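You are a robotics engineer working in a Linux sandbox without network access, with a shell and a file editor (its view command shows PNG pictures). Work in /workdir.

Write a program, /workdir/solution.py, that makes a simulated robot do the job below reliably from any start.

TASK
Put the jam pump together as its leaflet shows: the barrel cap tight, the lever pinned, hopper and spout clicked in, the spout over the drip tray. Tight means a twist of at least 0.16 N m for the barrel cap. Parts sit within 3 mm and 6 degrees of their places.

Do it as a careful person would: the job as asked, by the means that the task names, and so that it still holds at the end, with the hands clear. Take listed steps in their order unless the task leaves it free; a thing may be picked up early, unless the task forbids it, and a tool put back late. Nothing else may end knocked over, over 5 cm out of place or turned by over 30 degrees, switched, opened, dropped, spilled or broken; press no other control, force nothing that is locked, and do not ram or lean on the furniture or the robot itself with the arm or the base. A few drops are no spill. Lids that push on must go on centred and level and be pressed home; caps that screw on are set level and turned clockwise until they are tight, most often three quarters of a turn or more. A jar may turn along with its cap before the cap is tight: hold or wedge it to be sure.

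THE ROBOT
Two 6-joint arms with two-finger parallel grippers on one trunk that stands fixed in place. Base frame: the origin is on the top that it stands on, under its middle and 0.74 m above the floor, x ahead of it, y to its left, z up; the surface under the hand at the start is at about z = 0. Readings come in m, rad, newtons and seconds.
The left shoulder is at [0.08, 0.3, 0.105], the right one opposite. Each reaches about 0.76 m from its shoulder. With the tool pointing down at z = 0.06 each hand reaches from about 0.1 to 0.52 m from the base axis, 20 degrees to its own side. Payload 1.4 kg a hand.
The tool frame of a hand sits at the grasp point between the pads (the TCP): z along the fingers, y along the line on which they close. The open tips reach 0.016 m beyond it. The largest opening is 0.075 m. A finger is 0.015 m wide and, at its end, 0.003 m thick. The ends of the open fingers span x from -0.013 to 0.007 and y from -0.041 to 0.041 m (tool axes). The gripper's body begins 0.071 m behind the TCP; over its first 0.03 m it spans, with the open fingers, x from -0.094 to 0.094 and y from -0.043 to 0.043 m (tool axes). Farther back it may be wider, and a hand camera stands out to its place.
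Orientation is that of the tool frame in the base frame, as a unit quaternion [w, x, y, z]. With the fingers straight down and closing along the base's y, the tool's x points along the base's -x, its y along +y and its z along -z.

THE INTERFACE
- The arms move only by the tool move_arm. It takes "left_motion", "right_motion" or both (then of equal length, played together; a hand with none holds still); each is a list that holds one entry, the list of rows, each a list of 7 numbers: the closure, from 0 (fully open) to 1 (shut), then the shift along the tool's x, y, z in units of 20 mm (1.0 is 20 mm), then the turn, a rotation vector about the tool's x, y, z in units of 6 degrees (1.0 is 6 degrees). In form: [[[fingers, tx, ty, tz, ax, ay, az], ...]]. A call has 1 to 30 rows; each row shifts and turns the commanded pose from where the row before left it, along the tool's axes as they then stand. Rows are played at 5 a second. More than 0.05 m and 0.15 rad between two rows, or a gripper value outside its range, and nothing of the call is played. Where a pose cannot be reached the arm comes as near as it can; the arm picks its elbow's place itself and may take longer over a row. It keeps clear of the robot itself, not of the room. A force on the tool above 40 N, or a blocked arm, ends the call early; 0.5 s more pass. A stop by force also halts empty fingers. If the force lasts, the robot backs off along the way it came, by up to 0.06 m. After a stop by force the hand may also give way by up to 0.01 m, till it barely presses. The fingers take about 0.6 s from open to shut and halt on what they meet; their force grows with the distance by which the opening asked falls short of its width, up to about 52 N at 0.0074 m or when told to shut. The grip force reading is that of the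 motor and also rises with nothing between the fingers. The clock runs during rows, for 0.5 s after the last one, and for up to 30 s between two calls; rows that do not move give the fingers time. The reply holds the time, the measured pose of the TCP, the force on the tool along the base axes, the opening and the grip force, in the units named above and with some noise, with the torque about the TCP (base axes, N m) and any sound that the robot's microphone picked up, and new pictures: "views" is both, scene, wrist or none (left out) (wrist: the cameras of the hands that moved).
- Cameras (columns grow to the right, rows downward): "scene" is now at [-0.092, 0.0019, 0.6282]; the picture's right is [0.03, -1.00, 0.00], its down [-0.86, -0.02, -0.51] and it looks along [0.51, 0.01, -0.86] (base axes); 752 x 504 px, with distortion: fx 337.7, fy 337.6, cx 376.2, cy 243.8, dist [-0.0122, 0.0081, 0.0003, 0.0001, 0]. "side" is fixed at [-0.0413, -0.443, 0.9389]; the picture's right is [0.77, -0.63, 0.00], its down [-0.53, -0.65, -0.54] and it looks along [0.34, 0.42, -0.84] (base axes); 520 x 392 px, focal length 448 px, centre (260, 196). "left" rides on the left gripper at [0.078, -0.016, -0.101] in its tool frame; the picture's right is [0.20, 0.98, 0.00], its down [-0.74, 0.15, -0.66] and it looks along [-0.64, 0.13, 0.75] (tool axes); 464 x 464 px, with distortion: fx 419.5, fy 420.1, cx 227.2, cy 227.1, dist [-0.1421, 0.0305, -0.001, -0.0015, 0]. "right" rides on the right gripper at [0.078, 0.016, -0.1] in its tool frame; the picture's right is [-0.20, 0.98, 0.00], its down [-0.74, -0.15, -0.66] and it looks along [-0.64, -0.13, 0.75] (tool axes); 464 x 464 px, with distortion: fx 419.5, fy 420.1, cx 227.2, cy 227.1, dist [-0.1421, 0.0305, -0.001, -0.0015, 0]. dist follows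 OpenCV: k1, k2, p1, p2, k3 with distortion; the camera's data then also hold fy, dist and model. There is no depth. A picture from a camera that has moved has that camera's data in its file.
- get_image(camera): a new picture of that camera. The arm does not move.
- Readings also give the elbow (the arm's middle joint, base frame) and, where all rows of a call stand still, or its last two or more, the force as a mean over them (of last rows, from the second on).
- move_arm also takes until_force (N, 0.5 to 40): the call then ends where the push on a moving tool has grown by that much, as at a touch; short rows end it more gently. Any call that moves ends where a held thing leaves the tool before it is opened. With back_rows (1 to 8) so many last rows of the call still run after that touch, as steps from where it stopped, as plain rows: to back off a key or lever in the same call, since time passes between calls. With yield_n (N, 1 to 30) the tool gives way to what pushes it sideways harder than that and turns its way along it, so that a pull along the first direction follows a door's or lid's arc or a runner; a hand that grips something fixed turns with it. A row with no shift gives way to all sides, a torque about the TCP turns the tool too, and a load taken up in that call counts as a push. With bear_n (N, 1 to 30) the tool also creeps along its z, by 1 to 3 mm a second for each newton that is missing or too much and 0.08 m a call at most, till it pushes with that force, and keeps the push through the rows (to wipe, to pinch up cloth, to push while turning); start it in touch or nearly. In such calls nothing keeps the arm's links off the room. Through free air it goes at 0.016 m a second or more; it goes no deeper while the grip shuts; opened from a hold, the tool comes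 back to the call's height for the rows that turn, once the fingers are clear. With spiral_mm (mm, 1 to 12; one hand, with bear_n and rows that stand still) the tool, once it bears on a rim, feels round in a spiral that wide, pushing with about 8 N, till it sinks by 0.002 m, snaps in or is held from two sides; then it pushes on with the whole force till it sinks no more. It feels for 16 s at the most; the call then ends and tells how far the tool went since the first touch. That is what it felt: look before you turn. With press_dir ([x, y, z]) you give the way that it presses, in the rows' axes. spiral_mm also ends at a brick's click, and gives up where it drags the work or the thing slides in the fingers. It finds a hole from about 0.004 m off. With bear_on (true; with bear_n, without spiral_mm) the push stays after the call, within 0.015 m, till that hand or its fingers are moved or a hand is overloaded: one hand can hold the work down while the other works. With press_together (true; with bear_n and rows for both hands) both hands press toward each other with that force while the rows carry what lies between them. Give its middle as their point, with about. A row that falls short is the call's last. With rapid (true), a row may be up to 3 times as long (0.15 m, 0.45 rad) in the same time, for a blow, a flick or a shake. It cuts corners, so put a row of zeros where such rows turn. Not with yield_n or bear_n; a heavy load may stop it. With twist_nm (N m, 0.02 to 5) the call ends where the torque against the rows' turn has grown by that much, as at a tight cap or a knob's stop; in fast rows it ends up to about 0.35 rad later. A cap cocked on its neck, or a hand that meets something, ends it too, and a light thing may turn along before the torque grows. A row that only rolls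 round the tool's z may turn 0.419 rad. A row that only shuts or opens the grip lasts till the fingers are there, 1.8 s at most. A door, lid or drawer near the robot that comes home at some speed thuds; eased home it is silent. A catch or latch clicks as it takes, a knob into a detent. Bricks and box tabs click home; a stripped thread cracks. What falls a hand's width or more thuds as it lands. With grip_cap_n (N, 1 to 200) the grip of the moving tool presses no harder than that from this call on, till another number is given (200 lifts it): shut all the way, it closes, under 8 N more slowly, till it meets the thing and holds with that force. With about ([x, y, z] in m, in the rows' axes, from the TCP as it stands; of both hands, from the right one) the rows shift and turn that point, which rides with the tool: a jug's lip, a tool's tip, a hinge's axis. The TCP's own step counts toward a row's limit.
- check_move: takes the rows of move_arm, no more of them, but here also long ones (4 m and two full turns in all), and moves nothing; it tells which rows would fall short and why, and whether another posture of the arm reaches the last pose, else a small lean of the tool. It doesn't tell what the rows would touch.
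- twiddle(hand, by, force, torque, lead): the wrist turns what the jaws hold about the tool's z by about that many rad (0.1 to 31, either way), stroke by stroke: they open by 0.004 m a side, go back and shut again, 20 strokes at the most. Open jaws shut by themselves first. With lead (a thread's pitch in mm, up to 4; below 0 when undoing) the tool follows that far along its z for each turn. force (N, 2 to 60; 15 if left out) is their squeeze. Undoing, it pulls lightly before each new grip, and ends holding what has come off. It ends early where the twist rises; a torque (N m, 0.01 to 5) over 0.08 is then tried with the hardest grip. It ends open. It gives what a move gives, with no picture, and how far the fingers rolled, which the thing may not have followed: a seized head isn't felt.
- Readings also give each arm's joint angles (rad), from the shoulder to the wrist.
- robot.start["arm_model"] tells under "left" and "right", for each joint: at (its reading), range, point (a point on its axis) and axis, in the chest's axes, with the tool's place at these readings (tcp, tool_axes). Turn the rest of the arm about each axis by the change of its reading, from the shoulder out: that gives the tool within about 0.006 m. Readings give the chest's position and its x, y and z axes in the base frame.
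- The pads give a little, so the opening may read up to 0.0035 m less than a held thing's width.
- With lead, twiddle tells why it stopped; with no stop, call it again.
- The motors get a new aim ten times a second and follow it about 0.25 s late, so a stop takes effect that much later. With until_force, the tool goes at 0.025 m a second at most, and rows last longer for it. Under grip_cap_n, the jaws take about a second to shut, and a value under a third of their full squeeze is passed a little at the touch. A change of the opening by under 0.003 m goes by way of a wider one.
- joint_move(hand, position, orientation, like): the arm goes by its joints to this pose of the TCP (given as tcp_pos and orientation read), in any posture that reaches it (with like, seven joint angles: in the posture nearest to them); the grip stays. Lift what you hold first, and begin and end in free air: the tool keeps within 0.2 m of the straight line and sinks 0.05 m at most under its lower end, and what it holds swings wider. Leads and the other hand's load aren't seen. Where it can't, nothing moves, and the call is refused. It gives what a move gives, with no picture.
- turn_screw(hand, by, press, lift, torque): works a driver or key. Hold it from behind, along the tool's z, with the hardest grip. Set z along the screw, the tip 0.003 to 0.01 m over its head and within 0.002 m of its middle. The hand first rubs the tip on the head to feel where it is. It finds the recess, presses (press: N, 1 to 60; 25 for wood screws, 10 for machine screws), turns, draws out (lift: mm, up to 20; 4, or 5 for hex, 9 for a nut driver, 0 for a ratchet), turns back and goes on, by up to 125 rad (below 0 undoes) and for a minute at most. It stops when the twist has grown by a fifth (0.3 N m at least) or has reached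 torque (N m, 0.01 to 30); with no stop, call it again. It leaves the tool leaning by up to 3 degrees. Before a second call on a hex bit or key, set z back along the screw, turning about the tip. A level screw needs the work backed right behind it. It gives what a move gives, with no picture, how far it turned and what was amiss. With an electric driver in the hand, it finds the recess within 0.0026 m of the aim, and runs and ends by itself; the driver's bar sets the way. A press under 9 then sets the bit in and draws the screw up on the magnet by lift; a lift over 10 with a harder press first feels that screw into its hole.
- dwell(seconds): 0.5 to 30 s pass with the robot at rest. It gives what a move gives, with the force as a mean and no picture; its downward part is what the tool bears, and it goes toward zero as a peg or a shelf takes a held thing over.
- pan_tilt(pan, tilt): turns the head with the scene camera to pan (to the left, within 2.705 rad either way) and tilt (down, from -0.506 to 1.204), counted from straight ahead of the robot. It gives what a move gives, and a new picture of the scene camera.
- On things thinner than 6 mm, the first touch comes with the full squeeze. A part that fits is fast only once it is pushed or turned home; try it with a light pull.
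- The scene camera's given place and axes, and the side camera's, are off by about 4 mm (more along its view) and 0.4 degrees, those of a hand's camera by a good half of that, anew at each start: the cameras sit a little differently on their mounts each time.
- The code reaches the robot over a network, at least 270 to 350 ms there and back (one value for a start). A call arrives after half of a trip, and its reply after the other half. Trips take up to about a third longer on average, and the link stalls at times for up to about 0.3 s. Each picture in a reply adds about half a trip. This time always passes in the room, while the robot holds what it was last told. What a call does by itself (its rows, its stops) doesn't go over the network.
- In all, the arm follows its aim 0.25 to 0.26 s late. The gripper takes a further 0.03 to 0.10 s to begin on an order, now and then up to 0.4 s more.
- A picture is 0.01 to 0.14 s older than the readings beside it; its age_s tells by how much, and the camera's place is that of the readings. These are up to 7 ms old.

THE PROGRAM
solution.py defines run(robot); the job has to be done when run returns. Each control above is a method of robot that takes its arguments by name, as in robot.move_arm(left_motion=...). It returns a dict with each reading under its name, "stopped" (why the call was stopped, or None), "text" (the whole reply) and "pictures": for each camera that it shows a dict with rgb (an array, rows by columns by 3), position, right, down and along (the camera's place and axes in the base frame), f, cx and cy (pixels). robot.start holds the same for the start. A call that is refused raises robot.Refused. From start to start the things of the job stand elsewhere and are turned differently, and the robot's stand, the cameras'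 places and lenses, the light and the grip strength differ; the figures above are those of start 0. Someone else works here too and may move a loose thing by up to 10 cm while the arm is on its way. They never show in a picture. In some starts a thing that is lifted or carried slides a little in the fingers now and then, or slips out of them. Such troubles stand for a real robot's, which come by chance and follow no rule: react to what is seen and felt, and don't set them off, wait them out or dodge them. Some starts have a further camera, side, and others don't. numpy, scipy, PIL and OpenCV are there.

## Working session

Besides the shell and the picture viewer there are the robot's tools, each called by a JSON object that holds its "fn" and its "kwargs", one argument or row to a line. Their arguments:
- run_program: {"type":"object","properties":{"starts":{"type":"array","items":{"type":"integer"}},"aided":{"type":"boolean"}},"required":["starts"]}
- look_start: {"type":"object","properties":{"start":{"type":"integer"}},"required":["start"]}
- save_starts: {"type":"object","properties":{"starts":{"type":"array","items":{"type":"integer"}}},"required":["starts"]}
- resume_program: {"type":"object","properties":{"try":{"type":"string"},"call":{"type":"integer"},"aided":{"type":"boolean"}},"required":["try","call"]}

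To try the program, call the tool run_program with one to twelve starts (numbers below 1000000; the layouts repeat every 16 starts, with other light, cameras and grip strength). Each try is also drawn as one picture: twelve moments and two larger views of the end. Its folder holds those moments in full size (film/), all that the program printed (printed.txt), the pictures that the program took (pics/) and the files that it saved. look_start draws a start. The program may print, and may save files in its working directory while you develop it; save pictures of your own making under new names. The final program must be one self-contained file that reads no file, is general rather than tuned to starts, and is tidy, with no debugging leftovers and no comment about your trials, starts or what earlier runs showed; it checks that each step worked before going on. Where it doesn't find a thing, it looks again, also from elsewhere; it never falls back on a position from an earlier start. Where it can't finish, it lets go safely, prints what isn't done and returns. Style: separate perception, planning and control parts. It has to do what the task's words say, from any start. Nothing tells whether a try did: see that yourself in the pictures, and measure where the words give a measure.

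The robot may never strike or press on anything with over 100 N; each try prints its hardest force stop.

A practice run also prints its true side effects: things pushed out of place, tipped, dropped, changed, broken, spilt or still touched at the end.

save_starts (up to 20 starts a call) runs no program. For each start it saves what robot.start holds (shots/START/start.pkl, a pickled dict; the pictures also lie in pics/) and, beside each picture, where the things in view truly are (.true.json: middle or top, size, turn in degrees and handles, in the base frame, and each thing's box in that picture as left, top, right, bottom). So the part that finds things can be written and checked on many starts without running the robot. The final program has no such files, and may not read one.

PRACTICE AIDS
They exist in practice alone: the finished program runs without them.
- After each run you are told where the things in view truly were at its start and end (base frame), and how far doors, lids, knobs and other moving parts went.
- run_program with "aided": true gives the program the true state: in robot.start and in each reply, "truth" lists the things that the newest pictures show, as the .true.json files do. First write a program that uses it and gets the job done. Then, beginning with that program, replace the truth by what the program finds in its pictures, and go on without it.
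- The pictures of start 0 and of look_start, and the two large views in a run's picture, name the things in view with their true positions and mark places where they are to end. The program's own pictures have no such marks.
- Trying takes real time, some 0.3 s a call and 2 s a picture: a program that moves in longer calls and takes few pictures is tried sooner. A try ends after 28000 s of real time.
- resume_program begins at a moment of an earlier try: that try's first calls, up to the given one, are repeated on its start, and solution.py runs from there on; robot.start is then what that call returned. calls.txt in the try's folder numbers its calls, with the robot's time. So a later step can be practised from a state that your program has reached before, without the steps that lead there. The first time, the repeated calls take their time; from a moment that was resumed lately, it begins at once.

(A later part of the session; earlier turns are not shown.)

```bash
cd /workdir && cat src/40_room.py src/42_steps.py
```

```text
# ======================================================================================
# Planning, part 1: clearances and paths
# ======================================================================================

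FAR = 0.095
TRAVEL_CLEARANCE = np.array([0.022, 0.028, 0.02])  # fingers and load, rest of the arm, the robot itself
PARKED = np.array([0.0, -0.5, 1.3, 1.05, 0.0, 0.0])


def surroundings_shape():
    """What bounds the bench, in the leaflet's frame: the wall behind it and the next bench's board."""
    s = Shape()
    s.box(186, 400, -1500, 1500, 0, 1500)
    add_board(s, 400, 1400)
    return s


def side_wall_shape():
    """The limit of the bench to the right of the pump."""
    s = Shape()
    s.box(-1000, 1000, -900, -585, 0, 1500)
    return s


SURROUNDINGS, SIDE_WALL = surroundings_shape(), side_wall_shape()


def upper_arm_shape(frames):
    s = Shape()
    shoulder, elbow, wrist, hand = (frames[k, :3, 3] / MM for k in (1, 2, 3, 5))
    for a, b, radius in ((shoulder * (1, 1, 0), shoulder + 50 * EZ, 60), (shoulder, elbow, 55), (elbow, wrist, 75),
                         (wrist, hand, 90)):
        s.cylinder(a - 25 * unit(b - a), b + 25 * unit(b - a), radius)
    return s


class Room:
    """A snapshot of everything that one arm has to keep clear of; in the doubts there may be a missing part."""

    def __init__(self, belief, hand, clutter, doubts, other_posture=None):
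        self.hand, self.model, self.doubts, self.bodies = hand, belief.arm(hand), doubts, {}
        other = belief.arm(OTHER[hand]).frames(belief.joints[OTHER[hand]] if other_posture is None else other_posture)
        self.add("other arm", upper_arm_shape(other), pose())
        self.add("other hand", gripper_shape(belief.openings[OTHER[hand]]), other[6])
        self.add("stand", STAND, pose())
        for name in belief.things():
            if belief.parents[name] != hand:
                self.add(name, SHAPES[name], belief.where(name))
        if "leaflet" in self.bodies:
            self.add("surroundings", SURROUNDINGS, belief.where("leaflet"))
        if "base" in self.bodies:
            self.add("side wall", SIDE_WALL, pose(belief.where("base")[:3, 3]))
        for k, (shape, frame) in enumerate(clutter):
            self.add(k, shape, frame)

    def add(self, name, shape, frame):
        corners = apply(frame, list(itertools.product(*np.transpose(shape.bounds))))
        self.bodies[name] = shape, inv(frame), corners.min(0) - FAR, corners.max(0) + FAR

    def distance(self, points, skip=()):
        """How far points (..., 3) are from the nearest body, up to FAR."""
        flat = points.reshape(-1, 3)
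        out, (x, y, z) = np.full(len(flat), FAR), np.ascontiguousarray(flat.T)
        for name, (shape, back, low, high) in self.bodies.items():
            near = np.flatnonzero((z < high[2]) & (y > low[1]) & (y < high[1]) & (x > low[0]) & (x < high[0]))
            if len(near) and name not in skip:
                out[near] = np.minimum(out[near], shape.distance(apply(back, flat[near])))
        return out.reshape(points.shape[:-1])

    def own_clearance(self, q, opening):
        """The gap between the hand and the robot's own body, as the robot reckons it."""
        frames = link_frames(self.hand, q)
        centres = arm_spheres(self.hand, frames, opening)
        hand, lower = centres[:, OUTER_SPHERES], centres[:, FOREARM_END:]
        gaps = np.linalg.norm(hand[:, :, None] - lower[:, None], axis=-1) - SPHERE_RADII[FOREARM_END:]
        to_stand = STAND.distance(centres[:, FINGERS_END:FOREARM_END].reshape(-1, 3)).reshape(len(q), -1)
        swing = np.c_[np.cos(q[:, 0]), np.sin(SIDE[self.hand] * q[:, 0])]
        wrist_out = ((frames[:, 5, :2, 3] - arm_root(self.hand)[:2]) * swing).sum(1)
        return np.min([(gaps.min(2) - SPHERE_RADII[OUTER_SPHERES]).min(1), wrist_out - 0.025,
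                       (to_stand - SPHERE_RADII[FINGERS_END:FOREARM_END]).min(1)], 0)

    def clearances(self, q, opening, load=None, skip=(), low=False):
        """For each posture the gaps left to the fingers and their load, to the rest of the arm, and to the robot.

        load holds points in the tool frame. With low, the fingers may come down to the table and touch what is
        named in skip.
        """
        frames = self.model.frames(q)
        centres = arm_spheres(self.hand, frames, opening)
        tips, radii = centres[:, :FINGERS_END], SPHERE_RADII[:FINGERS_END]
        if load is not None:
            carried = load @ frames[:, 6, :3, :3].swapaxes(1, 2) + frames[:, 6, None, :3, 3]
            tips, radii = np.concatenate([tips, carried], 1), np.r_[radii, np.zeros(len(load))]
        fingers = np.minimum(self.distance(tips, skip), FAR if low else tips[..., 2])
        rest = centres[:, FINGERS_END:-3]
        rest = np.minimum(self.distance(rest, ("stand",)), rest[..., 2]) - SPHERE_RADII[FINGERS_END:-3]
        return np.c_[(fingers - radii).min(1), rest.min(1), self.own_clearance(q, opening)]

    def doubt_gaps(self, q, opening):
        """For each posture the gap left to each of the doubts."""
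        gaps = np.zeros((len(q), len(self.doubts)))
        for k, (shape, frame) in enumerate(self.doubts):
            centres = apply(inv(frame), arm_spheres(self.hand, self.model.frames(q), opening)[:, :FOREARM_END])
            gaps[:, k] = (shape.distance(centres.reshape(-1, 3)).reshape(len(q), -1) - SPHERE_RADII[:FOREARM_END]).min(1)
        return gaps


def sweep(hand, a, b, step):
    """Postures from a to b, such that no part of the hand moves much more than step between two of them."""
    probes = arm_spheres(hand, link_frames(hand, np.linspace(a, b, 9)), 0.0)[:, OUTER_SPHERES]
    length = np.linalg.norm(np.diff(probes, axis=0), axis=-1).max() * 8
    return np.linspace(a, b, int(length / step) + 2)


class PathFinder:
    """Straight joint moves from one posture to another; the ends may be tighter than the way between them."""

    WEIGHTS = np.array([1.0, 1.0, 1.0, 0.6, 0.5, 0.3])

    def __init__(self, room, start, goal, opening, load):
        self.room, self.opening, self.load = room, opening, load
        self.ends = np.array([start, goal])
        self.end_places = self._places(self.ends)
        self.end_gaps = self._gaps(self.ends)
        self.random, self.share = np.random.default_rng(0), 1.0

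    def _places(self, q):
        return arm_spheres(self.room.hand, link_frames(self.room.hand, q), 0.0)[:, OUTER_SPHERES]

    def _gaps(self, q):
        return np.c_[self.room.clearances(q, self.opening, self.load), self.room.doubt_gaps(q, self.opening)]

    def _fine(self, q):
        away = np.linalg.norm(self._places(q)[:, None] - self.end_places, axis=-1).max(-1)
        usual = np.r_[TRAVEL_CLEARANCE * (self.share, self.share, 1), np.full(len(self.room.doubts), 0.02 * self.share)]
        needed = np.minimum((self.end_gaps - 3 * MM + 0.12 * self.share * away[..., None]).min(1), usual)
        return (self._gaps(q) >= needed).all(1)

    def _free(self, a, b):
        q = sweep(self.room.hand, a, b, 0.015)
        return self._fine(q[::4]).all() and self._fine(q).all()

    def _length(self, a, b):
        return np.linalg.norm((a - b) * self.WEIGHTS, axis=-1)

    def _waypoints(self, scatter):
        """Free postures round the way, with the arm more or less drawn up."""
        share, raised = self.random.uniform(0, 1, (2, 120, 1))
        share = np.clip(2 * share - 0.5, 0, 1)
        q = self.ends[0] + share * (self.ends[1] - self.ends[0])
        q[:, 1:4] += raised ** 2 * (PARKED[1:4] - q[:, 1:4])
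        q += self.random.normal(size=q.shape) * scatter * self.random.uniform(0, 1, (len(q), 1)) / self.WEIGHTS ** 0.5
        q = q[joint_margin(q) > 0.08]
        return q[self._fine(q)] if len(q) else q

    def _joined(self, tree, node):
        """A free way to the node from the tree's root, or from one of its two nearest ends; it joins the tree."""
        nearest = sorted(tree[1:], key=lambda way: self._length(way[-1], node))[:2]
        way = next((way + [node] for way in tree[:1] + nearest if self._free(way[-1], node)), None)
        tree += [way] if way else []
        return way

    def _shortened(self, way):
        """The waypoints after the first, without those that can be left out."""
        if len(way) == 1:
            return []
        k = next((k for k in range(len(way) - 1, 1, -1) if self._free(way[0], way[k])), 1)
        return [way[k]] + self._shortened(way[k:])

    def find(self):
        """The waypoints after the start, or None. Ways grow from both ends till they meet, at last with less room."""
        if self._free(*self.ends):
            return [self.ends[1]]
        trees = [[[end]] for end in self.ends]
        for scatter, self.share in ((0.15, 1), (0.4, 1), (0.8, 1), (0.2, 0.6), (0.5, 0.6), (0.9, 0.5)):
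            for node in sorted(self._waypoints(scatter), key=lambda q: self._length(q, self.ends).sum()):
                out, back = (self._joined(tree, node) for tree in trees)
                if out and back:
                    return self._shortened(out + back[-2::-1])
        return None
# ======================================================================================
# Planning, part 2: the leaflet's steps, and the grasps that serve for them
# ======================================================================================

DOWN = np.diag([-1.0, 1.0, -1.0])
PITCHES = np.arange(-20, 46, 5) * DEG
STANDOFF = 0.045


def turns_about(axis, point=(0, 0, 0), count=24):
    middle = pose(np.array(point) * MM)
    return np.array([middle @ turn(axis, 2 * math.pi * k / count) @ inv(middle) for k in range(count)])


ROUND, HALF_TURN, FIXED = turns_about(EZ), turns_about(EZ, count=2), turns_about(EZ, count=1)
ANY_WAY = np.array([spin @ pose(8 * MM * EZ) @ turn(EY, 20 * DEG - pitch) @ pose(-8 * MM * EZ)
                    for spin in ROUND for pitch in PITCHES])


def grasps(point, floor, azimuths=(0,), pitches=PITCHES, worth=(1.0, 1.0)):
    """Tool poses in a part's frame, with their worth for carrying and for fitting it.

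    The fingers point at point and end at the height floor.
    """
    out = []
    for azimuth, pitch in itertools.product(azimuths, pitches):
        axes = rot(EZ * azimuth * DEG) @ rot(-EY * pitch) @ DOWN
        height = floor + 16 * math.cos(pitch) + 7 * abs(math.sin(pitch))
        out.append((pose((point + axes[:, 2] * (height - point[2]) / axes[2, 2]) * MM, axes), worth))
    return out


def seat(place, height):
    return pose(np.array([*place, height]) * MM)


@dataclasses.dataclass
class Step:
    """How one part is held and where it goes; lengths in m, forces in N."""
    name: str
    goal: np.ndarray           # its pose in the base's frame
    entry: float               # how far before the goal it is still free of the pump
    inside: float              # how far before the goal it has surely found its opening
    grasps: list
    width: float               # its width between the pads
    turns: np.ndarray          # the turns that leave it as it lies
    goal_turns: np.ndarray     # the turns that it may have at the goal
    squeeze: float = 20.0
    push: float = 4.0
    spare: float = 0.024       # how much wider than the part the fingers come down
    way: tuple = (0, 0, -1)    # the direction in which it goes in
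    tip: tuple = (0, 0, 0)     # the point of it that meets the pump
    hollow: float = 0.0        # how far the fingers follow it into an opening
    sinks: float = 0.0         # how far beyond the goal it ends, by its weight or on its thread
    sticks: float = 0.006      # how far short of home it may stay when it is let go
    play: float = 0.0          # how far it may end turned about its way, in degrees
    clicks: bool = False

    @property
    def loose(self):
        return self.width + (0.004 if self.hollow else 0.009)

    @property
    def wide(self):
        return min(self.width + self.spare, FULL_OPENING)

    @property
    def entered(self):
        """How far before the goal it may be let go."""
        return min(self.inside, 0.012)

    @property
    def home(self):
        return shifted(self.goal, self.sinks * np.array(self.way))

    def misfit(self, placed):
        """How far a pose in the base's frame is short of the goal, beside the way to it, and turned from it."""
        way, off = np.array(self.way), apply(placed, self.tip) - apply(self.goal, self.tip)
        if len(self.goal_turns) > 2:
            angle = math.acos(np.clip(way @ placed[:3, :3] @ way, -1, 1))
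        else:
            angle = min(gap(self.goal @ spin, placed)[1] for spin in self.goal_turns)
        return -off @ way, np.linalg.norm(off - (off @ way) * way), angle

    def is_home(self, placed, slack):
        short, beside, angle = self.misfit(placed)
        middle = np.mean(SHAPES[self.name].bounds, 0)
        swung = abs(apply(inv(self.goal) @ placed, middle)[1]) if self.name == "lever" else 0.0
        return max(math.hypot(short + self.sinks, beside) / 0.003, swung / 0.002, angle / (5 * DEG)) < slack

    def seatings(self):
        """Poses at home and on the way there that the part may have been left in, and the covariance round each."""
        way, tip = np.array(self.way, float), pose(self.tip)
        spins = [tip @ turn(way, angle * DEG) @ inv(tip) for angle in {-self.play, 0, self.play}]
        places = [shifted(self.home @ spin, -short * MM * way) for short in range(0, round(self.sticks / MM) + 1, 3)
                  for spin in spins]
        covariance = spread(0.6 + bool(self.sticks) * np.abs(way), 1.2 + 0.5 * self.play * np.abs(way))
        return np.array(places), adjoint(tip) @ covariance @ adjoint(tip).T

    def has_entered(self, belief):
        """Whether the part is so far in that it may be let go."""
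        short, beside, angle = self.misfit(inv(belief.where("base")) @ belief.where(self.name))
        return -self.sinks - 0.01 < short < self.entered and beside < 0.005 and angle < 20 * DEG


LEVER_GRASPS = [grasp for x, worth in ((-55, 1.0), (-85, 0.7), (-30, 0.7), (-118, 0.45))
                for grasp in grasps((x, 0, 10), 3, (0, 180), worth=(worth, worth))]
PIN_GRASPS = grasps((0, -13, 9.5), 2.5, (90,)) + grasps((0, -13, 9.5), 2.5, (-90,), worth=(1.0, 0.7))
LEVER_SHORT = 0.004            # the lever comes down this far before the fork's rear stop
STEPS = [
    Step("tray", seat(TRAY_BAY, 11), 0.012, 0.0035, grasps((0, 47.6, 11), 5, (0, 180)) + grasps((25.6, 0, 11), 5, (90, -90)),
         0.0012, HALF_TURN, HALF_TURN, spare=0.016),
    Step("ball", seat(NECK, 84), 0.016, 0.0, grasps((0, 0, 8), 2.2, pitches=[20 * DEG]), 0.016, ANY_WAY, ANY_WAY,
         squeeze=10, push=0, hollow=0.009, sinks=0.024),
    Step("cage", seat(NECK, 78), 0.019, 0.009, grasps((0, 0, 24), 16), 0.0118, ROUND, ROUND, hollow=0.005, sticks=0),
    Step("piston", seat(BARREL, 60), 0.057, 0.046, grasps((0, 0, 70), 59), 0.0099, ROUND, ROUND, squeeze=30, push=8,
         sticks=0),
    Step("cap", seat(BARREL, 105), 0.028, 0.0035, grasps((0, 0, 10), 3, pitches=PITCHES[7:13]), 0.0494, ROUND, ROUND,
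         squeeze=16, sinks=0.006),
    Step("lever", seat(HINGE, 140), 0.030, 0.015, LEVER_GRASPS, 0.0117, FIXED, FIXED, squeeze=45,
         tip=(-0.01, 0, 0), sticks=0, play=3),
    Step("pin", seat((HINGE[0], -65.8), HINGE_HEIGHT - 9.5), 0.038, 0.028, PIN_GRASPS, 0.0205,
         FIXED, turns_about(EY, (0, 0, 9.5), 36), squeeze=35, push=16, way=(0, 1, 0), tip=(0, 0.03, 0.0095), sticks=0.021, play=20),
    Step("spout", seat(SOCKET, 62), 0.0175, 0.0063, grasps((0, 0, 30), 19, (0, 15, -15, 180, 165, -165)), 0.0218,
         FIXED, FIXED, squeeze=50, push=15, play=8, clicks=True),
    Step("hopper", seat(NECK, 78), 0.020, 0.009, grasps((0, 45, 96), 86, (0, 180)), 0.0042, ROUND, ROUND,
         squeeze=52, push=15, spare=0.014, clicks=True),
    Step("lid", seat(NECK, 175), 0.0115, 0.003, grasps((0, 0, 28), 17), 0.0214, ROUND, ROUND, squeeze=30, push=10),
]
STEP = {step.name: step for step in STEPS}
SPOUT_RESTS = [STEP["spout"].goal @ turn(EZ, angle * DEG) for angle in (-30, 30, -50, 50, -70, 70, -90, -105, 140, 160, 180)]

# Where a toppled part can be pinched and still leave room for its usual grasp: the point, the part's axis there,
# whether the pads close along that axis rather than across it, and the width.
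PINCHES = {"cage": [((0, 0, 2), EZ, False, 0.0348)],
           "piston": [((0, 0, 8), EZ, False, 0.0258), ((0, 0, 30), EZ, False, 0.0099)],
           "cap": [((0, 0, 8), EZ, False, 0.0494)],
           "lever": [((x, 0, 9), EZ, True, 0.0177) for x in (-15, -125)],
           "pin": [((0, 24, 9.5), EY, False, 0.0078)],
           "spout": [((-40, 0, 32), EX, False, 0.0069)],
           "hopper": [((0, 0, 9), EZ, False, 0.0536)]}


def pinch_steps(step, lying):
    """For each place at which the toppled part can be pinched from above, the step with such grasps."""
    for point, axis, along, width in PINCHES.get(step.name, ()):
        point, axis = apply(lying, np.array(point) * MM) / MM, lying[:3, :3] @ axis
        heading = math.atan2(axis[1], axis[0]) / DEG
        azimuths = heading + np.arange(0, 360, 30 if abs(axis[2]) > 0.9 else 180) + 90 * along
        pinch = dataclasses.replace(step, width=width, spare=0.02, squeeze=35, hollow=0.0, turns=FIXED)
        fingers = arm_spheres("left", np.tile(np.eye(4), (7, 1, 1)), pinch.wide)[:FINGERS_END]
        tools = [inv(lying) @ tool for tool, _ in grasps(point, max(2.0, point[2] - 11), azimuths, PITCHES[::2])]
        pinch.grasps = [(tool, (1, 1)) for tool in tools
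                        if (SHAPES[step.name].distance(apply(tool, fingers)) - SPHERE_RADII[:FINGERS_END]).min() > 0.004]
        if pinch.grasps and not (along and abs(axis[2]) > 0.4):
            yield pinch
```

```bash
cd /workdir && for f in src/22_parts.py src/24_body.py src/30_edges.py src/34_tracking.py src/44_planner.py; do awk -v f=$f 'length>120 {print f": "FNR":"; print prev; print $0; getline; print} {prev=$0}' $f; done; cat dev/ed.py; grep -n "wrap(" src/*.py dev/main1.py | head
```

```text
src/22_parts.py: 173:
TOPPLED = {"cage": [(0, 116)], "piston": [(0, 97)], "cap": [(0, 180), (0, 90)], "lever": [(90, 0)],
           "pin": [(90, 0)], "spout": [(90, -7.7), (-90, -7.7)], "hopper": [(0, 71), (0, 180)], "lid": [(0, 180), (0, 149)]}
TOPPLED = {name: [lying(name, *angles) for angles in TOPPLED.get(name, ())] for name in SHAPES}
src/24_body.py: 22:
            rows += _chain(6, (front - thick / 2, sign * thick / 2, z - (thick / 2 if z > 0 else 0)),
                           (back + thick / 4, sign * thick / 4, z - (thick / 2 if z > 0 else 0)), thick / 2, 3, sign / 2)
        rows += _chain(6, (-10, sign * 22, -66), (-60, sign * 22, -66), 9, 3, sign / 2)
src/24_body.py: 55:
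        frame = frames[..., link, :, :]
        out[..., links == link, :] = centres[links == link] @ frame[..., :3, :3].swapaxes(-1, -2) + frame[..., None, :3, 3]
    return out
src/30_edges.py: 175:
    slide = moved.mean(1)
    ways, sizes, _ = np.linalg.svd((moved - slide[:, None]).reshape(6, -1) / math.sqrt(len(points)), full_matrices=False)
    counts = np.minimum(np.floor(sizes[:3] / 1.1), (3, 2, 1))
src/34_tracking.py: 115:
    def fits_on_pump(self, picture, name, places, covariance):
        """Fits a part near each of the places; gives the poses in the base's frame, and their support, less for few edges."""
        base, fits = self.belief.relative(picture.camera, "base")[0], []
src/34_tracking.py: 120:
            fits.append(refine(picture, SHAPES[name], placed, placed, covariance + fit_floor(name, placed), others))
        supports = [np.average((fit.support + FAINT.get(name, 0), CHANCE_SUPPORT), weights=(fit.count, 12)) for fit in fits]
        return inv(base) @ np.array([fit.placed for fit in fits]), np.array(supports)
src/44_planner.py: 209:
        taker, giver_model = OTHER[giver], self.belief.arm(giver)
        turns, grasps_, onward = map(np.array, zip(*((spin, grasp, max(rating, 0.4 * worth[0])) for spin in step.turns[::2]
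                                                    for (grasp, worth), rating in zip(step.grasps, self._places(step)[taker]))))
src/44_planner.py: 305:
            return q
        return q[(room.clearances(q, FULL_OPENING) > (0.035, 0.04, 0.022)).all(1) & (room.doubt_gaps(q, FULL_OPENING) > 0.035).all(1)]

import glob
def path(p): return p if p.startswith(('/','dev')) else glob.glob('/workdir/src/'+p+'*')[0]
def sub(p,a,b):
    p=path(p); s=open(p).read(); assert s.count(a)==1,(p,a,s.count(a)); open(p,'w').write(s.replace(a,b))
def between(p,a,b,new):
    p=path(p); s=open(p).read(); i=s.index(a); j=s.index(b,i) if b else len(s); open(p,'w').write(s[:i]+new+s[j:])
src/10_geometry.py:17:def wrap(angle):
```

```bash
cd /workdir && cat src/44_planner.py
```

```text
# ======================================================================================
# Planning, part 3: choosing hands, grasps, resting places and views
# ======================================================================================

def lines(tools, direction, distances):
    """Poses (tools, distances, 4, 4) that lie so far along a direction from each tool pose."""
    out = np.repeat(tools[:, None], len(distances), 1)
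    out[..., :3, 3] += np.outer(distances, direction)
    return out


def leaned(tools, lean, opening):
    """The tool poses tipped sideways about the fingertips, and raised so that the lower tip is as high as before."""
    out = tools.copy()
    for tool, result in zip(tools, out) if lean else ():
        tips = pose(apply(tool, 0.011 * EZ))
        result[:] = tips @ turn(unit(np.cross(tool[:3, 1], EZ)), lean) @ inv(tips) @ tool
        result[2, 3] += max(0.0, opening / 2 * abs(math.sin(lean)) - MM)
    return out


def together(first, second):
    """The rating of two moves that both have to work."""
    worse = np.minimum(first, second)
    return worse + 0.08 * np.where(worse > 0, np.maximum(first, second), 0)


@dataclasses.dataclass
class Move:
    """One hand takes a part, unless it holds it already, and carries it to the pump or to a resting place."""
    step: Step
    rating: float = -9.0
    hand: str = None
    turn: np.ndarray = None     # the turn of the part's frame in which the grasp is given
    grasp: np.ndarray = None
    opening: float = 0.0
    lean: float = 0.0
    rest: np.ndarray = None
    meeting: np.ndarray = None  # where the other hand holds the part out
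    carries: bool = True

    def tool(self, lying):
        return leaned((lying @ self.turn @ self.grasp)[None], self.lean, self.opening)[0]


class GraspRater:
    """Rates ways of taking and placing a part with one hand; a rating above 0 is feasible, above 1 easy."""

    LEAST = np.array([0.0005, 0.006, 0.014])
    AMPLE = np.array([0.008, 0.026, 0.035])

    def __init__(self, room, step):
        self.room, self.step = room, step

    def rate(self, line, opening):
        q = self.room.model.joints(line)
        rating = np.full(len(line), -9.0)
        margin = (joint_margin(q).min(1) - 0.06) / 0.3
        able = margin > 0
        if able.any():
            gaps = self.room.clearances(q[able].reshape(-1, 6), opening, skip=(self.step.name,), low=True)
            gaps = gaps.reshape(able.sum(), -1, 3).min(1)
            shares = np.minimum(np.c_[(gaps - self.LEAST) / (self.AMPLE - self.LEAST), margin[able]], 1)
            ease = shares.mean(1) - 0.15 * np.abs(q[able, 0, 4:]).sum(1) - 0.5 * np.abs(line[able, 0, 2, 2] + 0.92)
            rating[able] = shares.min(1) * (1 + 0.5 * np.maximum(ease, 0))
        return rating

    def widest(self, tool, away):
        """The widest opening with which the hand can let go at a pose and draw away."""
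        line = lines(tool[None], away, (0, 0.3, 0.6))
        openings = () if self.step.hollow else np.linspace(self.step.wide, self.step.loose, 3, endpoint=False)
        return next((opening for opening in openings if self.rate(line, opening)[0] > 0.3), self.step.loose)

    def _best(self, frame, turns, grasp, purpose, rate):
        """For each of the part's grasps, or for the given one, its best rating over the part's turns, and that turn."""
        tools, worths = map(np.array, zip(*(self.step.grasps if grasp is None else [(grasp, (1, 1))])))
        ratings = rate((frame @ turns[None] @ tools[:, None]).reshape(-1, 4, 4)).reshape(len(tools), -1)
        return np.minimum(ratings.max(1), ratings.max(1) * worths[:, purpose]), turns[ratings.argmax(1)]

    def picks(self, lying, opening, lean=0.0, grasp=None):
        return self._best(lying, self.step.turns, grasp, 0, lambda tools: self.rate(
            lines(leaned(tools, lean, opening), EZ, (0, 0.015, 0.03, STANDOFF)), opening))

    def places(self, base, grasp=None):
        step = self.step
        back = step.hollow + np.array([0, 0.3, 0.6, 1.0]) * (step.entry + 0.03)
        return self._best(base @ step.goal, step.goal_turns, grasp, 1, lambda tools: self.rate(
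            lines(tools, -base[:3, :3] @ step.way, back), step.loose))


def hand_gaps(holder, holder_opening, tools, opening):
    """The room between a hand that holds a part and another at each of these poses, on their ways in and out."""
    def room(shape, shape_poses, spheres_opening, sphere_poses):
        centres = arm_spheres("left", np.tile(np.eye(4), (7, 1, 1)), spheres_opening)[:HAND_END]
        relative = np.linalg.inv(shape_poses) @ sphere_poses
        points = centres @ relative[..., :3, :3].swapaxes(-1, -2) + relative[..., None, :3, 3]
        gaps = shape.distance(points.reshape(-1, 3)).reshape(len(tools), -1, HAND_END) - SPHERE_RADII[:HAND_END]
        return (gaps - 0.008 * (np.arange(HAND_END) >= FINGERS_END)).min((1, 2))

    takers = lines(tools, EZ, (0, 0.02, STANDOFF, 0))
    holders = np.array([holder, holder, holder, holder @ pose(-0.025 * EZ)])
    return np.minimum(room(gripper_shape(holder_opening), holders, opening, takers),
                      room(gripper_shape(opening), takers, holder_opening, holders))


class Planner:
    """Decides on the next move toward a step, from what is believed about the room."""

    def __init__(self, belief):
        self.belief, self.clutter, self.doubts, self.random = belief, [], [], np.random.default_rng(0)

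    def room(self, hand, without=(), other_posture=None):
        room = Room(self.belief, hand, self.clutter, self.doubts, other_posture)
        for name in without:
            room.bodies.pop(name, None)
        return room

    @contextlib.contextmanager
    def wary_of(self, missing, upset):
        """Keeps the arms out of wherever the missing parts may be: on the table and, after a mishap, on the pump."""
        heights = {name: np.ptp(SHAPES[name].bounds, axis=0)[2] / MM for name in missing}
        if missing:
            self.doubts.append((Shape(), pose()))
            self.doubts[-1][0].box(-2000, 2000, -2000, 2000, -500, max(heights.values()))
        for name in upset.intersection(missing):
            on_deck, base = Shape(), self.belief.where("base")
            on_deck.box(-98, 98, -98, 98, 0, DECK_HEIGHT + heights[name])
            self.doubts += [(on_deck, base), (SHAPES[name], base @ STEP[name].home)]
        try:
            yield
        finally:
            self.doubts = []

    def rater(self, hand, step, without=()):
        return GraspRater(self.room(hand, without, PARKED), step)

    def _places(self, step):
        return {hand: self.rater(hand, step, (step.name,)).places(self.belief.where("base"))[0] for hand in HANDS}

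    def _takes(self, step, without=()):
        """Rows of each grasp's rating and turn, with hand, opening and lean; awkward ones only where needed."""
        holder, count = self.belief.parents[step.name], len(step.grasps)
        if holder in HANDS:
            return [(np.r_[np.full(count - 1, -9.0), 1.5], np.tile(np.eye(4), (count, 1, 1)), holder, 0.0, 0.0)]
        lying, out, narrow = self.belief.where(step.name), [], step.width + 0.014
        for opening, lean, worth in ((step.wide, 0, 1.0), (narrow, 0, 0.8), (narrow, 9, 0.7), (narrow, -9, 0.7)):
            if not out or max(row[0].max() for row in out) < worth:
                for hand in HANDS:
                    ratings, turns = self.rater(hand, step, without).picks(lying, opening, lean * DEG)
                    out.append((np.minimum(ratings, worth * ratings), turns, hand, opening, lean * DEG))
        return sorted(out, key=lambda row: -row[0].max())

    @staticmethod
    def _choose(step, takes, onward, rest=None):
        """The best of the takes, given for each hand how well each grasp serves afterwards."""
        best = Move(step)
        for ratings, turns, hand, opening, lean in takes:
            ratings = together(ratings, onward[hand])
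            k = ratings.argmax()
            if ratings[k] > best.rating:
                best = Move(step, ratings[k], hand, turns[k], step.grasps[k][0], opening, lean, rest)
        return best

    def resting_places(self, step, hand, away_from=None):
        """Free spots on the table, the roomiest and handiest first; the top-heavy spout rests in its socket."""
        if step.name == "spout":
            yield from (self.belief.where("base") @ rest for rest in SPOUT_RESTS)
            return
        room = self.room(hand, (step.name, "other arm", "other hand"))
        spots = np.array([(x, y, 0.012) for x in np.arange(0.13, 0.48, 0.02) for y in np.arange(-0.56, 0.57, 0.02)])
        low, high = SHAPES[step.name].bounds
        free = room.distance(spots) - min(0.04, (high - low)[:2].min() / 2)
        reach = np.array([np.linalg.norm(spots - arm_root(h), axis=1) for h in (hand, OTHER[hand])])
        score = np.minimum(free, 0.06) - 0.3 * np.abs(reach[0] - 0.32) - 0.1 * np.abs(reach[1] - 0.32)
        if away_from is not None:
            score -= np.linalg.norm(spots - away_from, axis=1) < 0.2
        middle = pose(-(low + high) / 2 * (1, 1, 0))
        for _ in range(8):
            x, y, _ = spot = spots[score.argmax()]
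            score[np.linalg.norm(spots - spot, axis=1) < 0.06] = -9
            for yaw in np.arange(1 if len(step.turns) > 2 else 12 // len(step.turns)) * math.pi / 6:
                frame = flat_pose(x, y, yaw) @ middle
                if room.distance(apply(frame, SHAPES[step.name].cloud)).min() > 0.022:
                    yield frame

    def _by_way_of_rest(self, step, takes, away_from=None):
        """The best move to a resting place from which the part can go to the pump, if need be by a second one."""
        raters, best, rests = [self.rater(hand, step, (step.name,)) for hand in HANDS], Move(step), []
        places = np.array(list(self._places(step).values()))

        def option(rest, there, onward):
            move = self._choose(step, takes, dict(zip(HANDS, there)), rest)
            move.rating = float(together(move.rating, onward))
            return max(best, move, key=lambda choice: choice.rating)

        for rest in self.resting_places(step, takes[0][2], away_from):
            there = np.array([rater.picks(rest, step.wide)[0] for rater in raters])
            rests.append((rest, there, together(there, places).max()))
            best = option(*rests[-1])
            if best.rating > min(takes[0][0].max(), 1.2) + 0.1:
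                break
        for rest, there, _ in rests if best.rating < 0.15 else ():
            best = option(rest, there, 0.5 * max(min(together(there, then).max(), onward) for _, then, onward in rests))
        return best

    def _handover(self, step, giver, hold, width):
        """The best way for the other hand to take over a part that the giver holds with the grasp hold."""
        taker, giver_model = OTHER[giver], self.belief.arm(giver)
        turns, grasps_, onward = map(np.array, zip(*((spin, grasp, max(rating, 0.4 * worth[0])) for spin in step.turns[::2]
                                                    for (grasp, worth), rating in zip(step.grasps, self._places(step)[taker]))))
        ratings = np.minimum(onward, (hand_gaps(hold, width + 0.012, turns @ grasps_, step.wide) - 0.002) / 0.012)
        kept = np.argsort(-ratings * self.random.uniform(0.7, 1, len(ratings)))[:30]
        middles = self.random.uniform((0.16, -0.16, 0.16), (0.42, 0.16, 0.36), (6000, 3))
        tools = np.tile(np.eye(4), (len(middles), 1, 1))
        tools[:, :3, :3], tools[:, :3, 3] = Rotation.random(len(middles), self.random).as_matrix(), middles
        q = giver_model.joints(tools)
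        fine = (joint_margin(q) > 0.25) & (joint_margin(giver_model.joints(tools @ pose(-STANDOFF * EZ))) > 0.15)
        fine[fine] = (self.room(giver, (step.name,), PARKED).clearances(q[fine], width) > (0.07, 0.04, 0.03)).all(1)
        meetings, q = tools[fine] @ inv(hold), q[fine]
        margins = joint_margin(self.belief.arm(taker).joints(meetings[:, None] @ (turns @ grasps_)[kept]))
        promise = np.minimum(margins / 0.4, ratings[kept]) + 0.2 * np.minimum(margins, 0.6) - meetings[:, None, 2, 3]
        best = Move(step)
        for m in np.argsort(-promise.max(1))[:25]:
            k = kept[promise[m].argmax()]
            rater = GraspRater(self.room(taker, (step.name, "other hand"), q[m]), step)
            line = lines((meetings[m] @ turns[k] @ grasps_[k])[None], meetings[m][:3, 2], (0, STANDOFF / 2, STANDOFF))
            rating = float(together(rater.rate(line, step.wide)[0], ratings[k])) - 0.3 * meetings[m][2, 3]
            if rating > best.rating:
                best = Move(step, rating, taker, turns[k], grasps_[k], step.wide, meeting=meetings[m], carries=False)
        return best

    def _pinch(self, step, without=()):
        """The best pinch of a toppled part from which the other hand can take it over."""
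        options, best = [], Move(step)
        for pinch in pinch_steps(step, self.belief.where(step.name)):
            for ratings, turns, hand, opening, lean in self._takes(pinch, without):
                options += [Move(pinch, ratings[k], hand, turns[k], pinch.grasps[k][0], opening, lean, carries=False)
                            for k in np.argsort(-ratings)[:3] if ratings[k] > 0]
        for move in sorted(options, key=lambda option: -option.rating)[:8]:
            if move.rating > best.rating + 0.2:
                move.rating = min(move.rating, self._handover(step, move.hand, move.grasp, move.step.width).rating)
                best = max(best, move, key=lambda choice: choice.rating)
        return best

    def _as_held(self, step):
        """The step with the present grasp as the last of its grasps, if a hand holds the part."""
        if self.belief.parents[step.name] not in HANDS:
            return step
        return dataclasses.replace(step, grasps=step.grasps + [(inv(self.belief.local(step.name)), (1, 1))])

    def _is_toppled(self, name):
        return name != "ball" and self.belief.parents[name] is None and tilt_of(self.belief.where(name)) > 25 * DEG

    def _reach(self, step, without=()):
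        """How well the part can be picked up."""
        steps = pinch_steps(step, self.belief.where(step.name)) if self._is_toppled(step.name) else [step]
        return max((self._takes(each, without)[0][0].max() for each in steps), default=-9.0)

    def _clearing(self, step):
        """A move that takes away a neighbour which keeps the fingers from the part, or None."""
        reach, here = self._reach(step), self.belief.where(step.name)[:3, 3]
        for other in self.belief.things() if reach < 0.25 else ():
            if other in STEP and other not in (step.name, "spout") and self.belief.parents[other] is None \
                    and np.linalg.norm(self.belief.where(other)[:3, 3] - here) < 0.2 and not self._is_toppled(other) \
                    and self._reach(step, (other,)) > max(reach, 0) + 0.25:
                aside = self.put_aside(STEP[other], here)
                if aside.rating > 0.2:
                    return aside
        return None

    def put_aside(self, step, away_from=None):
        step = self._as_held(step)
        return self._by_way_of_rest(step, self._takes(step), away_from)

    def hand_over(self, step):
        giver = self.belief.parents[step.name]
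        return self._handover(step, giver, inv(self.belief.local(step.name)), self.belief.openings[giver])

    def next_move(self, step):
        """The part goes straight to the pump if it can, else by way of a rest, or what blocks it is moved."""
        if self.belief.parents[step.name] is None:
            clearing = self._clearing(step)
            if clearing or self._is_toppled(step.name):
                return clearing or self._pinch(step)
        held = self._as_held(step)
        takes = self._takes(held)
        best = self._choose(held, takes, self._places(held))
        if best.rating < 0.45:
            resting = self._by_way_of_rest(held, takes)
            best = resting if resting.rating > best.rating + 0.25 or best.rating <= 0 else best
        return best

    def views(self, hand, target, nearest, farthest, lowest=0.3):
        """Free postures in which the hand's camera looks at a point from such a distance and at least so steeply."""
        room, cameras = self.room(hand, other_posture=PARKED), []
        heading = math.atan2(*(target - arm_root(hand))[1::-1])
        for distance, elevation, side, roll, nod in self.random.uniform(
                (nearest, lowest, -1.8, -1.2, 0.0), (farthest, 1.5, 1.8, 1.2, 0.25), (1500, 5)):
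            axes = rot(EZ * (heading + side)) @ rot(EY * (elevation + math.pi / 2))
            cameras.append(pose(target - distance * axes[:, 2], axes @ rot(EZ * (math.pi / 2 + roll)) @ rot(-EX * nod)))
        q = room.model.joints(np.array(cameras) @ inv(self.belief.local(hand + " camera")))
        q = q[joint_margin(q) > 0.12]
        if not len(q):
            return q
        return q[(room.clearances(q, FULL_OPENING) > (0.035, 0.04, 0.022)).all(1) & (room.doubt_gaps(q, FULL_OPENING) > 0.035).all(1)]
```

```bash
cd /workdir && cat src/50_arms.py src/34_tracking.py
```

```text
# ======================================================================================
# Control, part 1: moving the soft arms
# ======================================================================================

ROW_SHIFT, ROW_TURN, MOST_ROWS = 0.02, 6 * DEG, 30
READING_ZERO = np.array([0, 0, 0, 0, math.pi / 2, 0])
PLAY = np.array([0.17, 0.25, 0.35, 0.2, 0.2, 0.18]) * DEG


class Trouble(Exception):
    """A move did not go as planned; the step is begun again from a fresh look."""


def joints_of(reply, hand):
    """The joint readings, made finer by the reading of the tool's pose."""
    q = np.delete(reply[hand + "_joint angles"], 2) - READING_ZERO
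    frames = link_frames(hand, q)
    axes = Rotation.from_quat(np.roll(reply[hand + "_orientation"], -1)).as_matrix()
    miss = np.r_[reply[hand + "_tcp_pos"] - frames[6, :3, 3], rotvec(axes @ frames[6, :3, :3].T)]
    jacobian = arm_jacobian(hand, frames, frames[6, :3, 3])
    weighted = jacobian.T * np.repeat([15.0, 1.4], 3) ** 2
    return q + np.linalg.solve(weighted @ jacobian + np.eye(6), weighted @ miss)


def eased(count):
    """Shares of a way that start and end gently."""
    share = np.arange(1, count + 1) / count
    return share - 0.7 * np.sin(2 * math.pi * share) / (2 * math.pi)


class Lag:
    """Learns by how much each joint stays behind its aim: a sag, and a play that depends on the direction."""

    def __init__(self):
        self.mean = np.c_[np.zeros(6), PLAY]
        self.covariance = np.array([np.diag([0.1 * DEG, 0.3 * play]) ** 2 for play in PLAY])

    def lead(self, direction):
        return self.mean[:, 0] + self.mean[:, 1] * direction

    def unload(self):
        self.mean[:, 0], self.covariance[:, 0, 1], self.covariance[:, 1, 0] = 0, 0, 0
        self.covariance[:, 0, 0] = (0.08 * DEG) ** 2

    def unsettle(self, amount):
        self.covariance[:, 0, 0] += amount ** 2

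    def learn(self, direction, behind):
        for joint in np.flatnonzero(direction):
            row = np.array([1.0, direction[joint]])
            cross = self.covariance[joint] @ row
            gain = cross / (row @ cross + (0.06 * DEG) ** 2)
            self.mean[joint] += gain * np.clip(behind[joint] - row @ self.mean[joint], -DEG, DEG)
            self.covariance[joint] -= np.outer(gain, cross)
        self.mean[:, 1] = np.clip(self.mean[:, 1], 0.2 * PLAY, 2.5 * PLAY)
        self.covariance += np.diag([0.03 * DEG, 0.01 * DEG]) ** 2


class Arm:
    """One arm: keeps track of the commanded pose and turns joint aims into rows."""

    def __init__(self, link, hand):
        self.link, self.belief, self.hand = link, link.belief, hand
        self.aim, self.closure, self.lag = self.q.copy(), 0.0, Lag()
        self.least_width = None     # while it holds something: the opening under which that is gone
        self.way_out = None         # while it is in a tight place: the shift that frees it

    @property
    def q(self):
        return self.belief.joints[self.hand]

    @property
    def model(self):
        return self.belief.arm(self.hand)

    @property
    def tool(self):
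        return self.belief.where(self.hand)

    @property
    def width(self):
        return self.belief.openings[self.hand]

    @property
    def grips(self):
        return self.least_width is not None and self.width > self.least_width

    @property
    def twist(self):
        """The torque with which the hand turns something clockwise, seen from above."""
        return self.link.reply[self.hand + "_ft_torque"][2]

    def _steps(self, aims):
        poses = forward(self.hand, np.array([self.aim, *aims]))
        return np.array([log6(inv(a) @ b) for a, b in zip(poses, poses[1:])])

    def play(self, aims, **options):
        """Plays one row for each aim; returns why it stopped early, or None."""
        for first in range(0, len(aims), MOST_ROWS):
            part = aims[first:first + MOST_ROWS]
            steps = self._steps(part) / np.repeat([ROW_SHIFT, ROW_TURN], 3)
            rows = [[self.closure, *map(float, step)] for step in steps]
            reply = self.link.call("move_arm", **{self.hand + "_motion": [rows]}, **options)
            stop = reply["stopped"] or ("out of reach" in reply["text"] and "out of reach")
            self.aim = (self.q if stop else part[-1]).copy()
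            if self.least_width is not None and (not self.grips or "left the tool" in reply["text"]):
                self.least_width = None
                raise Trouble(f"the {self.belief.held(self.hand)} slipped out of the {self.hand} hand")
            if stop:
                return stop
        return None

    def move(self, aims):
        """Plays the aims, with further rows where they lie too far apart."""
        steps, fine = self._steps(aims), []
        for a, b, step in zip([self.aim, *aims], aims, steps):
            count = 1 + int(max(np.linalg.norm(step[:3]) / 0.045, np.linalg.norm(step[3:]) / 0.135))
            fine += list(np.linspace(a, b, count + 1)[1:])
        stop = self.play(fine)
        if stop:
            raise Trouble(f"the {self.hand} arm was stopped: {stop}")

    def follow(self, waypoints):
        for goal in waypoints:
            steps = self._steps(np.linspace(self.aim, goal, 11)[1:])
            size = np.maximum(np.linalg.norm(steps[:, :3], axis=1) / 0.026, np.linalg.norm(steps[:, 3:], axis=1) / 0.08)
            start, end = self.aim, goal + self.lag.lead(0)
            self.move([start + share * (end - start) for share in eased(int(size.sum()) + 2)])
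        self.lag.unsettle(0.08 * DEG)

    def anchor(self):
        """Names the aim outright, in free air; the sum of many rows drifts from it by millimetres."""
        tool = forward(self.hand, self.aim)
        with contextlib.suppress(Trouble):
            self.link.call("joint_move", hand=self.hand, position=tool[:3, 3].tolist(),
                           orientation=np.roll(Rotation.from_matrix(tool[:3, :3]).as_quat(), 1).tolist(),
                           like=np.insert(self.aim + READING_ZERO, 2, 0).tolist())

    def _leads(self, goals):
        """Aims that take the joints through these readings in spite of their play, and each joint's last direction."""
        reached, lead, direction, aims = self.q, self.aim - self.q, np.zeros(6), []
        lead = np.clip(lead, self.lag.lead(-1), self.lag.lead(1))
        for goal in goals:
            moves = np.abs(goal - reached) > 0.045 * DEG
            direction = np.where(moves, np.sign(goal - reached), direction)
            reached, lead = np.where(moves, goal, reached), np.where(moves, self.lag.lead(direction), lead)
            aims.append(reached + lead)
        return aims, direction

    def _joints(self, tools, load=0.0):
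        q = self.model.joints(np.array(tools), load)
        if joint_margin(q).min() < 0.01:
            raise Trouble(f"the {self.hand} arm does not reach")
        return q

    def glide(self, tool, step=0.008):
        """Moves the tool along a straight line to a true pose, in free air."""
        distance, angle = gap(self.tool, tool)
        shares = eased(1 + int(max(distance / step, angle / 0.04)))
        aims, direction = self._leads(self._joints([blend(self.tool, tool, share) for share in shares]))
        before = self.q
        self.move(aims + aims[-1:])
        self.lag.learn(direction * (np.abs(self.q - before) < 6 * DEG), self.aim - self.q)

    def withdraw(self):
        """Leaves a tight place by the way out, tipping the tool outward where the arm would not reach otherwise."""
        if self.way_out is None:
            return
        tool, way, self.way_out = self.tool, self.way_out, None
        across = unit(np.cross(tool[:3, 3] - arm_root(self.hand), EZ))
        for share, angle in itertools.product((1, 0.7, 0.4), np.r_[0:50:5, -5:-25:-5] * DEG):
            end = pose(tool[:3, 3] + share * way, rot(across * angle) @ tool[:3, :3])
            q = self.model.joints(np.array([blend(tool, end, part) for part in np.linspace(0.1, 1, 10)]))
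            if joint_margin(q).min() > 0.02:
                self.glide(end, 0.012)
                return

    def miss(self, tool, point, way):
        """How far a point of the tool frame is from where the pose puts it; along way that counts for little."""
        off = apply(self.tool, point) - apply(tool, point)
        return np.linalg.norm(off - 0.7 * (off @ way) * way)

    def settle(self, tool, point=np.zeros(3), way=np.zeros(3), tolerance=0.5 * MM):
        for tries in range(5):
            if self.miss(tool, point, way) < tolerance * (1 + 0.2 * tries) and gap(self.tool, tool)[1] < 0.01:
                return
            self.glide(tool)

    def _load(self, q, point, force, torque=np.zeros(3)):
        """The joint torques that make the tool push at a point of its frame, and twist."""
        frames = self.model.frames(q)
        return arm_jacobian(self.hand, frames, apply(frames[6], point)).T @ np.r_[force, torque]

    def sweep(self, tools, point, force, **options):
        """Takes the tool through true poses, one a row, pushing all the while; returns why it stopped, or None."""
        goals = self._joints(tools)
        loads = np.array([self._load(q, point, force) for q in goals])
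        aims, _ = self._leads(self._joints(tools, -loads))
        return self.play(list(aims + loads / STIFFNESS), **options)

    def bear(self, tool, point, force, torque=np.zeros(3)):
        """Aims at a pose while pushing with a force at a point of the tool frame; returns the pose that it gets to."""
        load = self._load(self.q, point, force, torque)
        goal = self._joints([tool], -load)[0]
        direction = np.sign(goal - self.q) * (np.abs(goal - self.q) > 0.045 * DEG)
        aim = goal + self.lag.lead(direction) + load / STIFFNESS
        count = 1 + int(np.abs(aim - self.aim).max() / 0.03)
        self.move(list(np.linspace(self.aim, aim, count + 1)[1:]))
        return self.model.tool(self.q, -load)

    def relax(self):
        """Takes the strain out of the arm where it stands."""
        for _ in range(3):
            rest = self.q + self.lag.lead(0)
            if (np.abs(self.aim - rest) < 1.3 * PLAY).all():
                return
            self.move(list(np.linspace(self.aim, rest, 2 + int(np.abs(self.aim - rest).max() / 0.03))[1:]))

    def open(self, width):
        self.closure, self.least_width = float(np.clip(1 - width / FULL_OPENING, 0, 1)), None
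        self.play([self.aim] * 2)
        self.lag.unload()

    def shut(self, force, width):
        """Closes the fingers; returns whether they hold something of about that width."""
        self.closure = 1.0
        self.play([self.aim] * 4, grip_cap_n=float(force))
        self.lag.unsettle(0.3 * DEG)
        if max(width - 0.0045, 0.0008) < self.width < width + 0.003:
            self.least_width = 0.45 * self.width
        return self.grips

    def look(self):
        """A picture from the hand's camera, taken at rest, with the fingers masked."""
        self.play([self.aim], views="wrist")
        picture = Picture(self.link.reply["pictures"][self.hand], self.hand + " camera")
        picture.blocked = gripper_mask(picture, self.belief.local(picture.camera), self.width)
        return picture


class Link:
    """Passes calls on to the robot, hands the readings to the belief and listens for catches."""

    def __init__(self, robot, belief):
        self.robot, self.belief, self.catch = robot, belief, None
        self._take(robot.start)
        self.arms = {hand: Arm(self, hand) for hand in HANDS}

    def _take(self, reply):
        self.reply = reply
        for sound in re.findall(r"snap|click|pop", " ".join(re.findall(r"heard:.*", reply["text"]))):
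            self.catch = "open" if sound == "pop" else "shut"
        for hand in HANDS:
            self.belief.read(hand, joints_of(reply, hand))
            self.belief.openings[hand] = reply[hand + "_width"]

    def call(self, control, **arguments):
        try:
            self._take(getattr(self.robot, control)(**arguments))
        except self.robot.Refused as refusal:
            raise Trouble(f"the robot refused a call: {refusal}") from refusal
        return self.reply


# ======================================================================================
# Perception, part 3: following known things in new pictures
# ======================================================================================

LEAST_SUPPORT, CHANCE_SUPPORT = 0.56, 0.42
FAINT = {"spout": 0.12, "hopper": 0.05}  # so much less is asked of a part that mirrors the table, or is clear


def finger_shape():
    """The sharp edges of the open fingers, as the hand's own camera sees them."""
    s = Shape(1.5)
    for sign in (-1, 1):
        inner = sign * FULL_OPENING / 2 / MM
        tip, knee = (6.35, inner + 2.07 * sign, 16), (8.06, inner + 6.24 * sign, -13.95)
        s.line(tip, knee, trim=2)
        s.line(knee, (9, inner + 20.95 * sign, -51.55), trim=4)
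        s.line(tip, (6.35, inner, 16), trim=0.3)
        s.line((6.35, inner, 16), (-7.56, inner, 16), trim=1.5)
        s.line((-7.56, inner, 16), (-42, inner + 0.6 * sign, -30.7), trim=3)
    return s


def gripper_mask(picture, mount, opening, margin=4):
    """The pixels of a wrist picture that the fingers and their rail cover."""
    pieces = [np.array([(x, y, z) for x, z in ((12, -61), (12, -75), (-3, -61)) for y in np.linspace(-70, 70, 15)])]
    for sign in (-1, 1):
        slices = [np.array([(x, sign * (opening / 2 / MM + y), z)
                            for x, y in ((back, 0), (front, 0), (front, thick), (back, 0.3 * thick))])
                  for z, back, front, thick in FINGER_SLICES]
        pieces += [np.r_[a, b] for a, b in zip(slices, slices[1:])]
    mask = np.zeros(picture.rgb.shape[:2], np.uint8)
    for piece in pieces:
        corners = np.rint(picture.project(apply(inv(mount), piece * MM))).astype(np.int32)
        cv2.fillConvexPoly(mask, cv2.convexHull(corners), 1)
    return cv2.dilate(mask, cv2.getStructuringElement(cv2.MORPH_ELLIPSE, (2 * margin + 1, 2 * margin + 1))) > 0


def arms_mask(picture, belief):
    """The pixels that the arms cover, but for the hand that the camera rides on."""
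    grid = np.moveaxis(np.mgrid[1.5:picture.height:4, 1.5:picture.width:4][::-1], 0, -1)
    rays, back = picture.rays(grid), inv(belief.where(picture.camera))
    rays, covered = rays / np.linalg.norm(rays, axis=1, keepdims=True), np.zeros(len(rays), bool)
    for hand in HANDS:
        first = FOREARM_END if belief.parents[picture.camera] == hand else 0
        centres = apply(back, arm_spheres(hand, belief.arm(hand).frames(belief.joints[hand]), belief.openings[hand]))
        tangents = np.sqrt(np.maximum((centres ** 2).sum(1) - (SPHERE_RADII + 10 * MM) ** 2, 0))
        covered |= (rays @ centres[first:].T > tangents[first:]).any(1)
    return cv2.resize(covered.reshape(grid.shape[:2]).astype(np.float32), (picture.width, picture.height)) > 0.3


def fit_floor(name, placed):
    """What a fit may be off by, however many edges agree: mostly along the line of sight."""
    sight = np.r_[inv(placed)[:3, 3], 0, 0, 0] * (0.003 if name == "base" else 0.008)
    return spread(0.2, 0.12) + np.outer(sight, sight)


class Tracker:
    """Fits shapes to pictures where the belief expects them, and hands good fits back to it."""

    def __init__(self, belief):
        self.belief = belief

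    def occluders(self, camera, name, placed):
        """The things that may stand between the camera and the named one."""
        back, out = inv(self.belief.where(camera)), []
        middle, radius = self._ball(name, placed)
        for other in self.belief.things():
            other_placed = back @ self.belief.where(other)
            other_middle, other_radius = self._ball(other, other_placed)
            share = np.clip(other_middle @ middle / (middle @ middle), 0, 1)
            if other != name and np.linalg.norm(other_middle - share * middle) < other_radius + share * radius:
                out.append((SHAPES[other], other_placed, -MM if self.belief.parents[name] == other else MM))
        holder = self.belief.parents[name]
        if holder in HANDS and holder != self.belief.parents[camera]:
            out.append((gripper_shape(self.belief.openings[holder]), back @ self.belief.where(holder), MM))
        return out

    @staticmethod
    def _ball(name, placed):
        low, high = SHAPES[name].bounds
        return apply(placed, (low + high) / 2), np.linalg.norm(high - low) / 2

    def fit(self, picture, name, wider=0.0):
        expected, covariance = self.belief.expect(picture.camera, name)
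        return locate(picture, SHAPES[name], expected, covariance + fit_floor(name, expected) + wider,
                      self.occluders(picture.camera, name, expected))

    def _accept(self, picture, name, fit, least_points, least_support):
        if fit is None or fit.count < (10 if name == "ball" else least_points) or fit.surprise > 5.5 \
                or fit.support < least_support - FAINT.get(name, 0):
            return None
        self.belief.update(picture.camera, name, fit, fit_floor(name, fit.placed))
        return fit

    def follow(self, picture, name, least_points=25, least_support=LEAST_SUPPORT):
        """Returns the fit if the picture shows the thing about where it is believed to be."""
        return self._accept(picture, name, self.fit(picture, name), least_points, least_support)

    def misses(self, picture, name):
        """Whether the picture should show the thing where it is believed to be, and clearly does not."""
        fit = self.fit(picture, name)
        return bool(fit) and fit.count >= 20 and (fit.support < 0.53 - FAINT.get(name, 0) or fit.surprise > 5.5)

    def follow_held(self, picture, name, slide):
        """Follows a held part; it is taken to have slid only where the picture speaks against its staying put."""
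        fit = self.fit(picture, name)
        if fit and fit.count >= 30 and (fit.support < 0.68 or fit.surprise > 3):
            slid = self.fit(picture, name, slide)
            if slid.support > max(fit.support + (0.07 if fit.surprise < 4 else -0.02), 0.58):
                self.belief.loosen(name, slide)
                fit = slid
        return self._accept(picture, name, fit, 25, LEAST_SUPPORT)

    def fits_on_pump(self, picture, name, places, covariance):
        """Fits a part near each of the places; gives the poses in the base's frame, and their support, less for few edges."""
        base, fits = self.belief.relative(picture.camera, "base")[0], []
        others = self.occluders(picture.camera, name, base @ places[0])
        for placed in base @ places:
            fits.append(refine(picture, SHAPES[name], placed, placed, covariance + fit_floor(name, placed), others))
        supports = [np.average((fit.support + FAINT.get(name, 0), CHANCE_SUPPORT), weights=(fit.count, 12)) for fit in fits]
        return inv(base) @ np.array([fit.placed for fit in fits]), np.array(supports)

    def follow_all(self, picture, but=()):
        """Follows the other things that are well in view and not yet well known."""
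        for name in self.belief.things():
            expected, covariance = self.belief.expect(picture.camera, name)
            middle, _ = self._ball(name, expected)
            if name not in but and 0.05 < middle[2] < 0.45 and picture.shows(picture.project(middle)) \
                    and np.trace(covariance[:3, :3]) > (0.8 * MM) ** 2:
                self.follow(picture, name, least_points=40, least_support=0.62)

    def follow_fingers(self, picture, hand):
        """Finds how the camera sits on its mount from a picture of the fully open fingers."""
        picture.blocked = np.zeros_like(picture.blocked)
        expected, covariance = self.belief.expect(picture.camera, hand)
        floor = spread(0.3, 0.3)
        fit = locate(picture, finger_shape(), expected, covariance + floor)
        if fit and fit.support > LEAST_SUPPORT and fit.surprise < 4.5:
            self.belief.update(picture.camera, hand, fit, floor)
```

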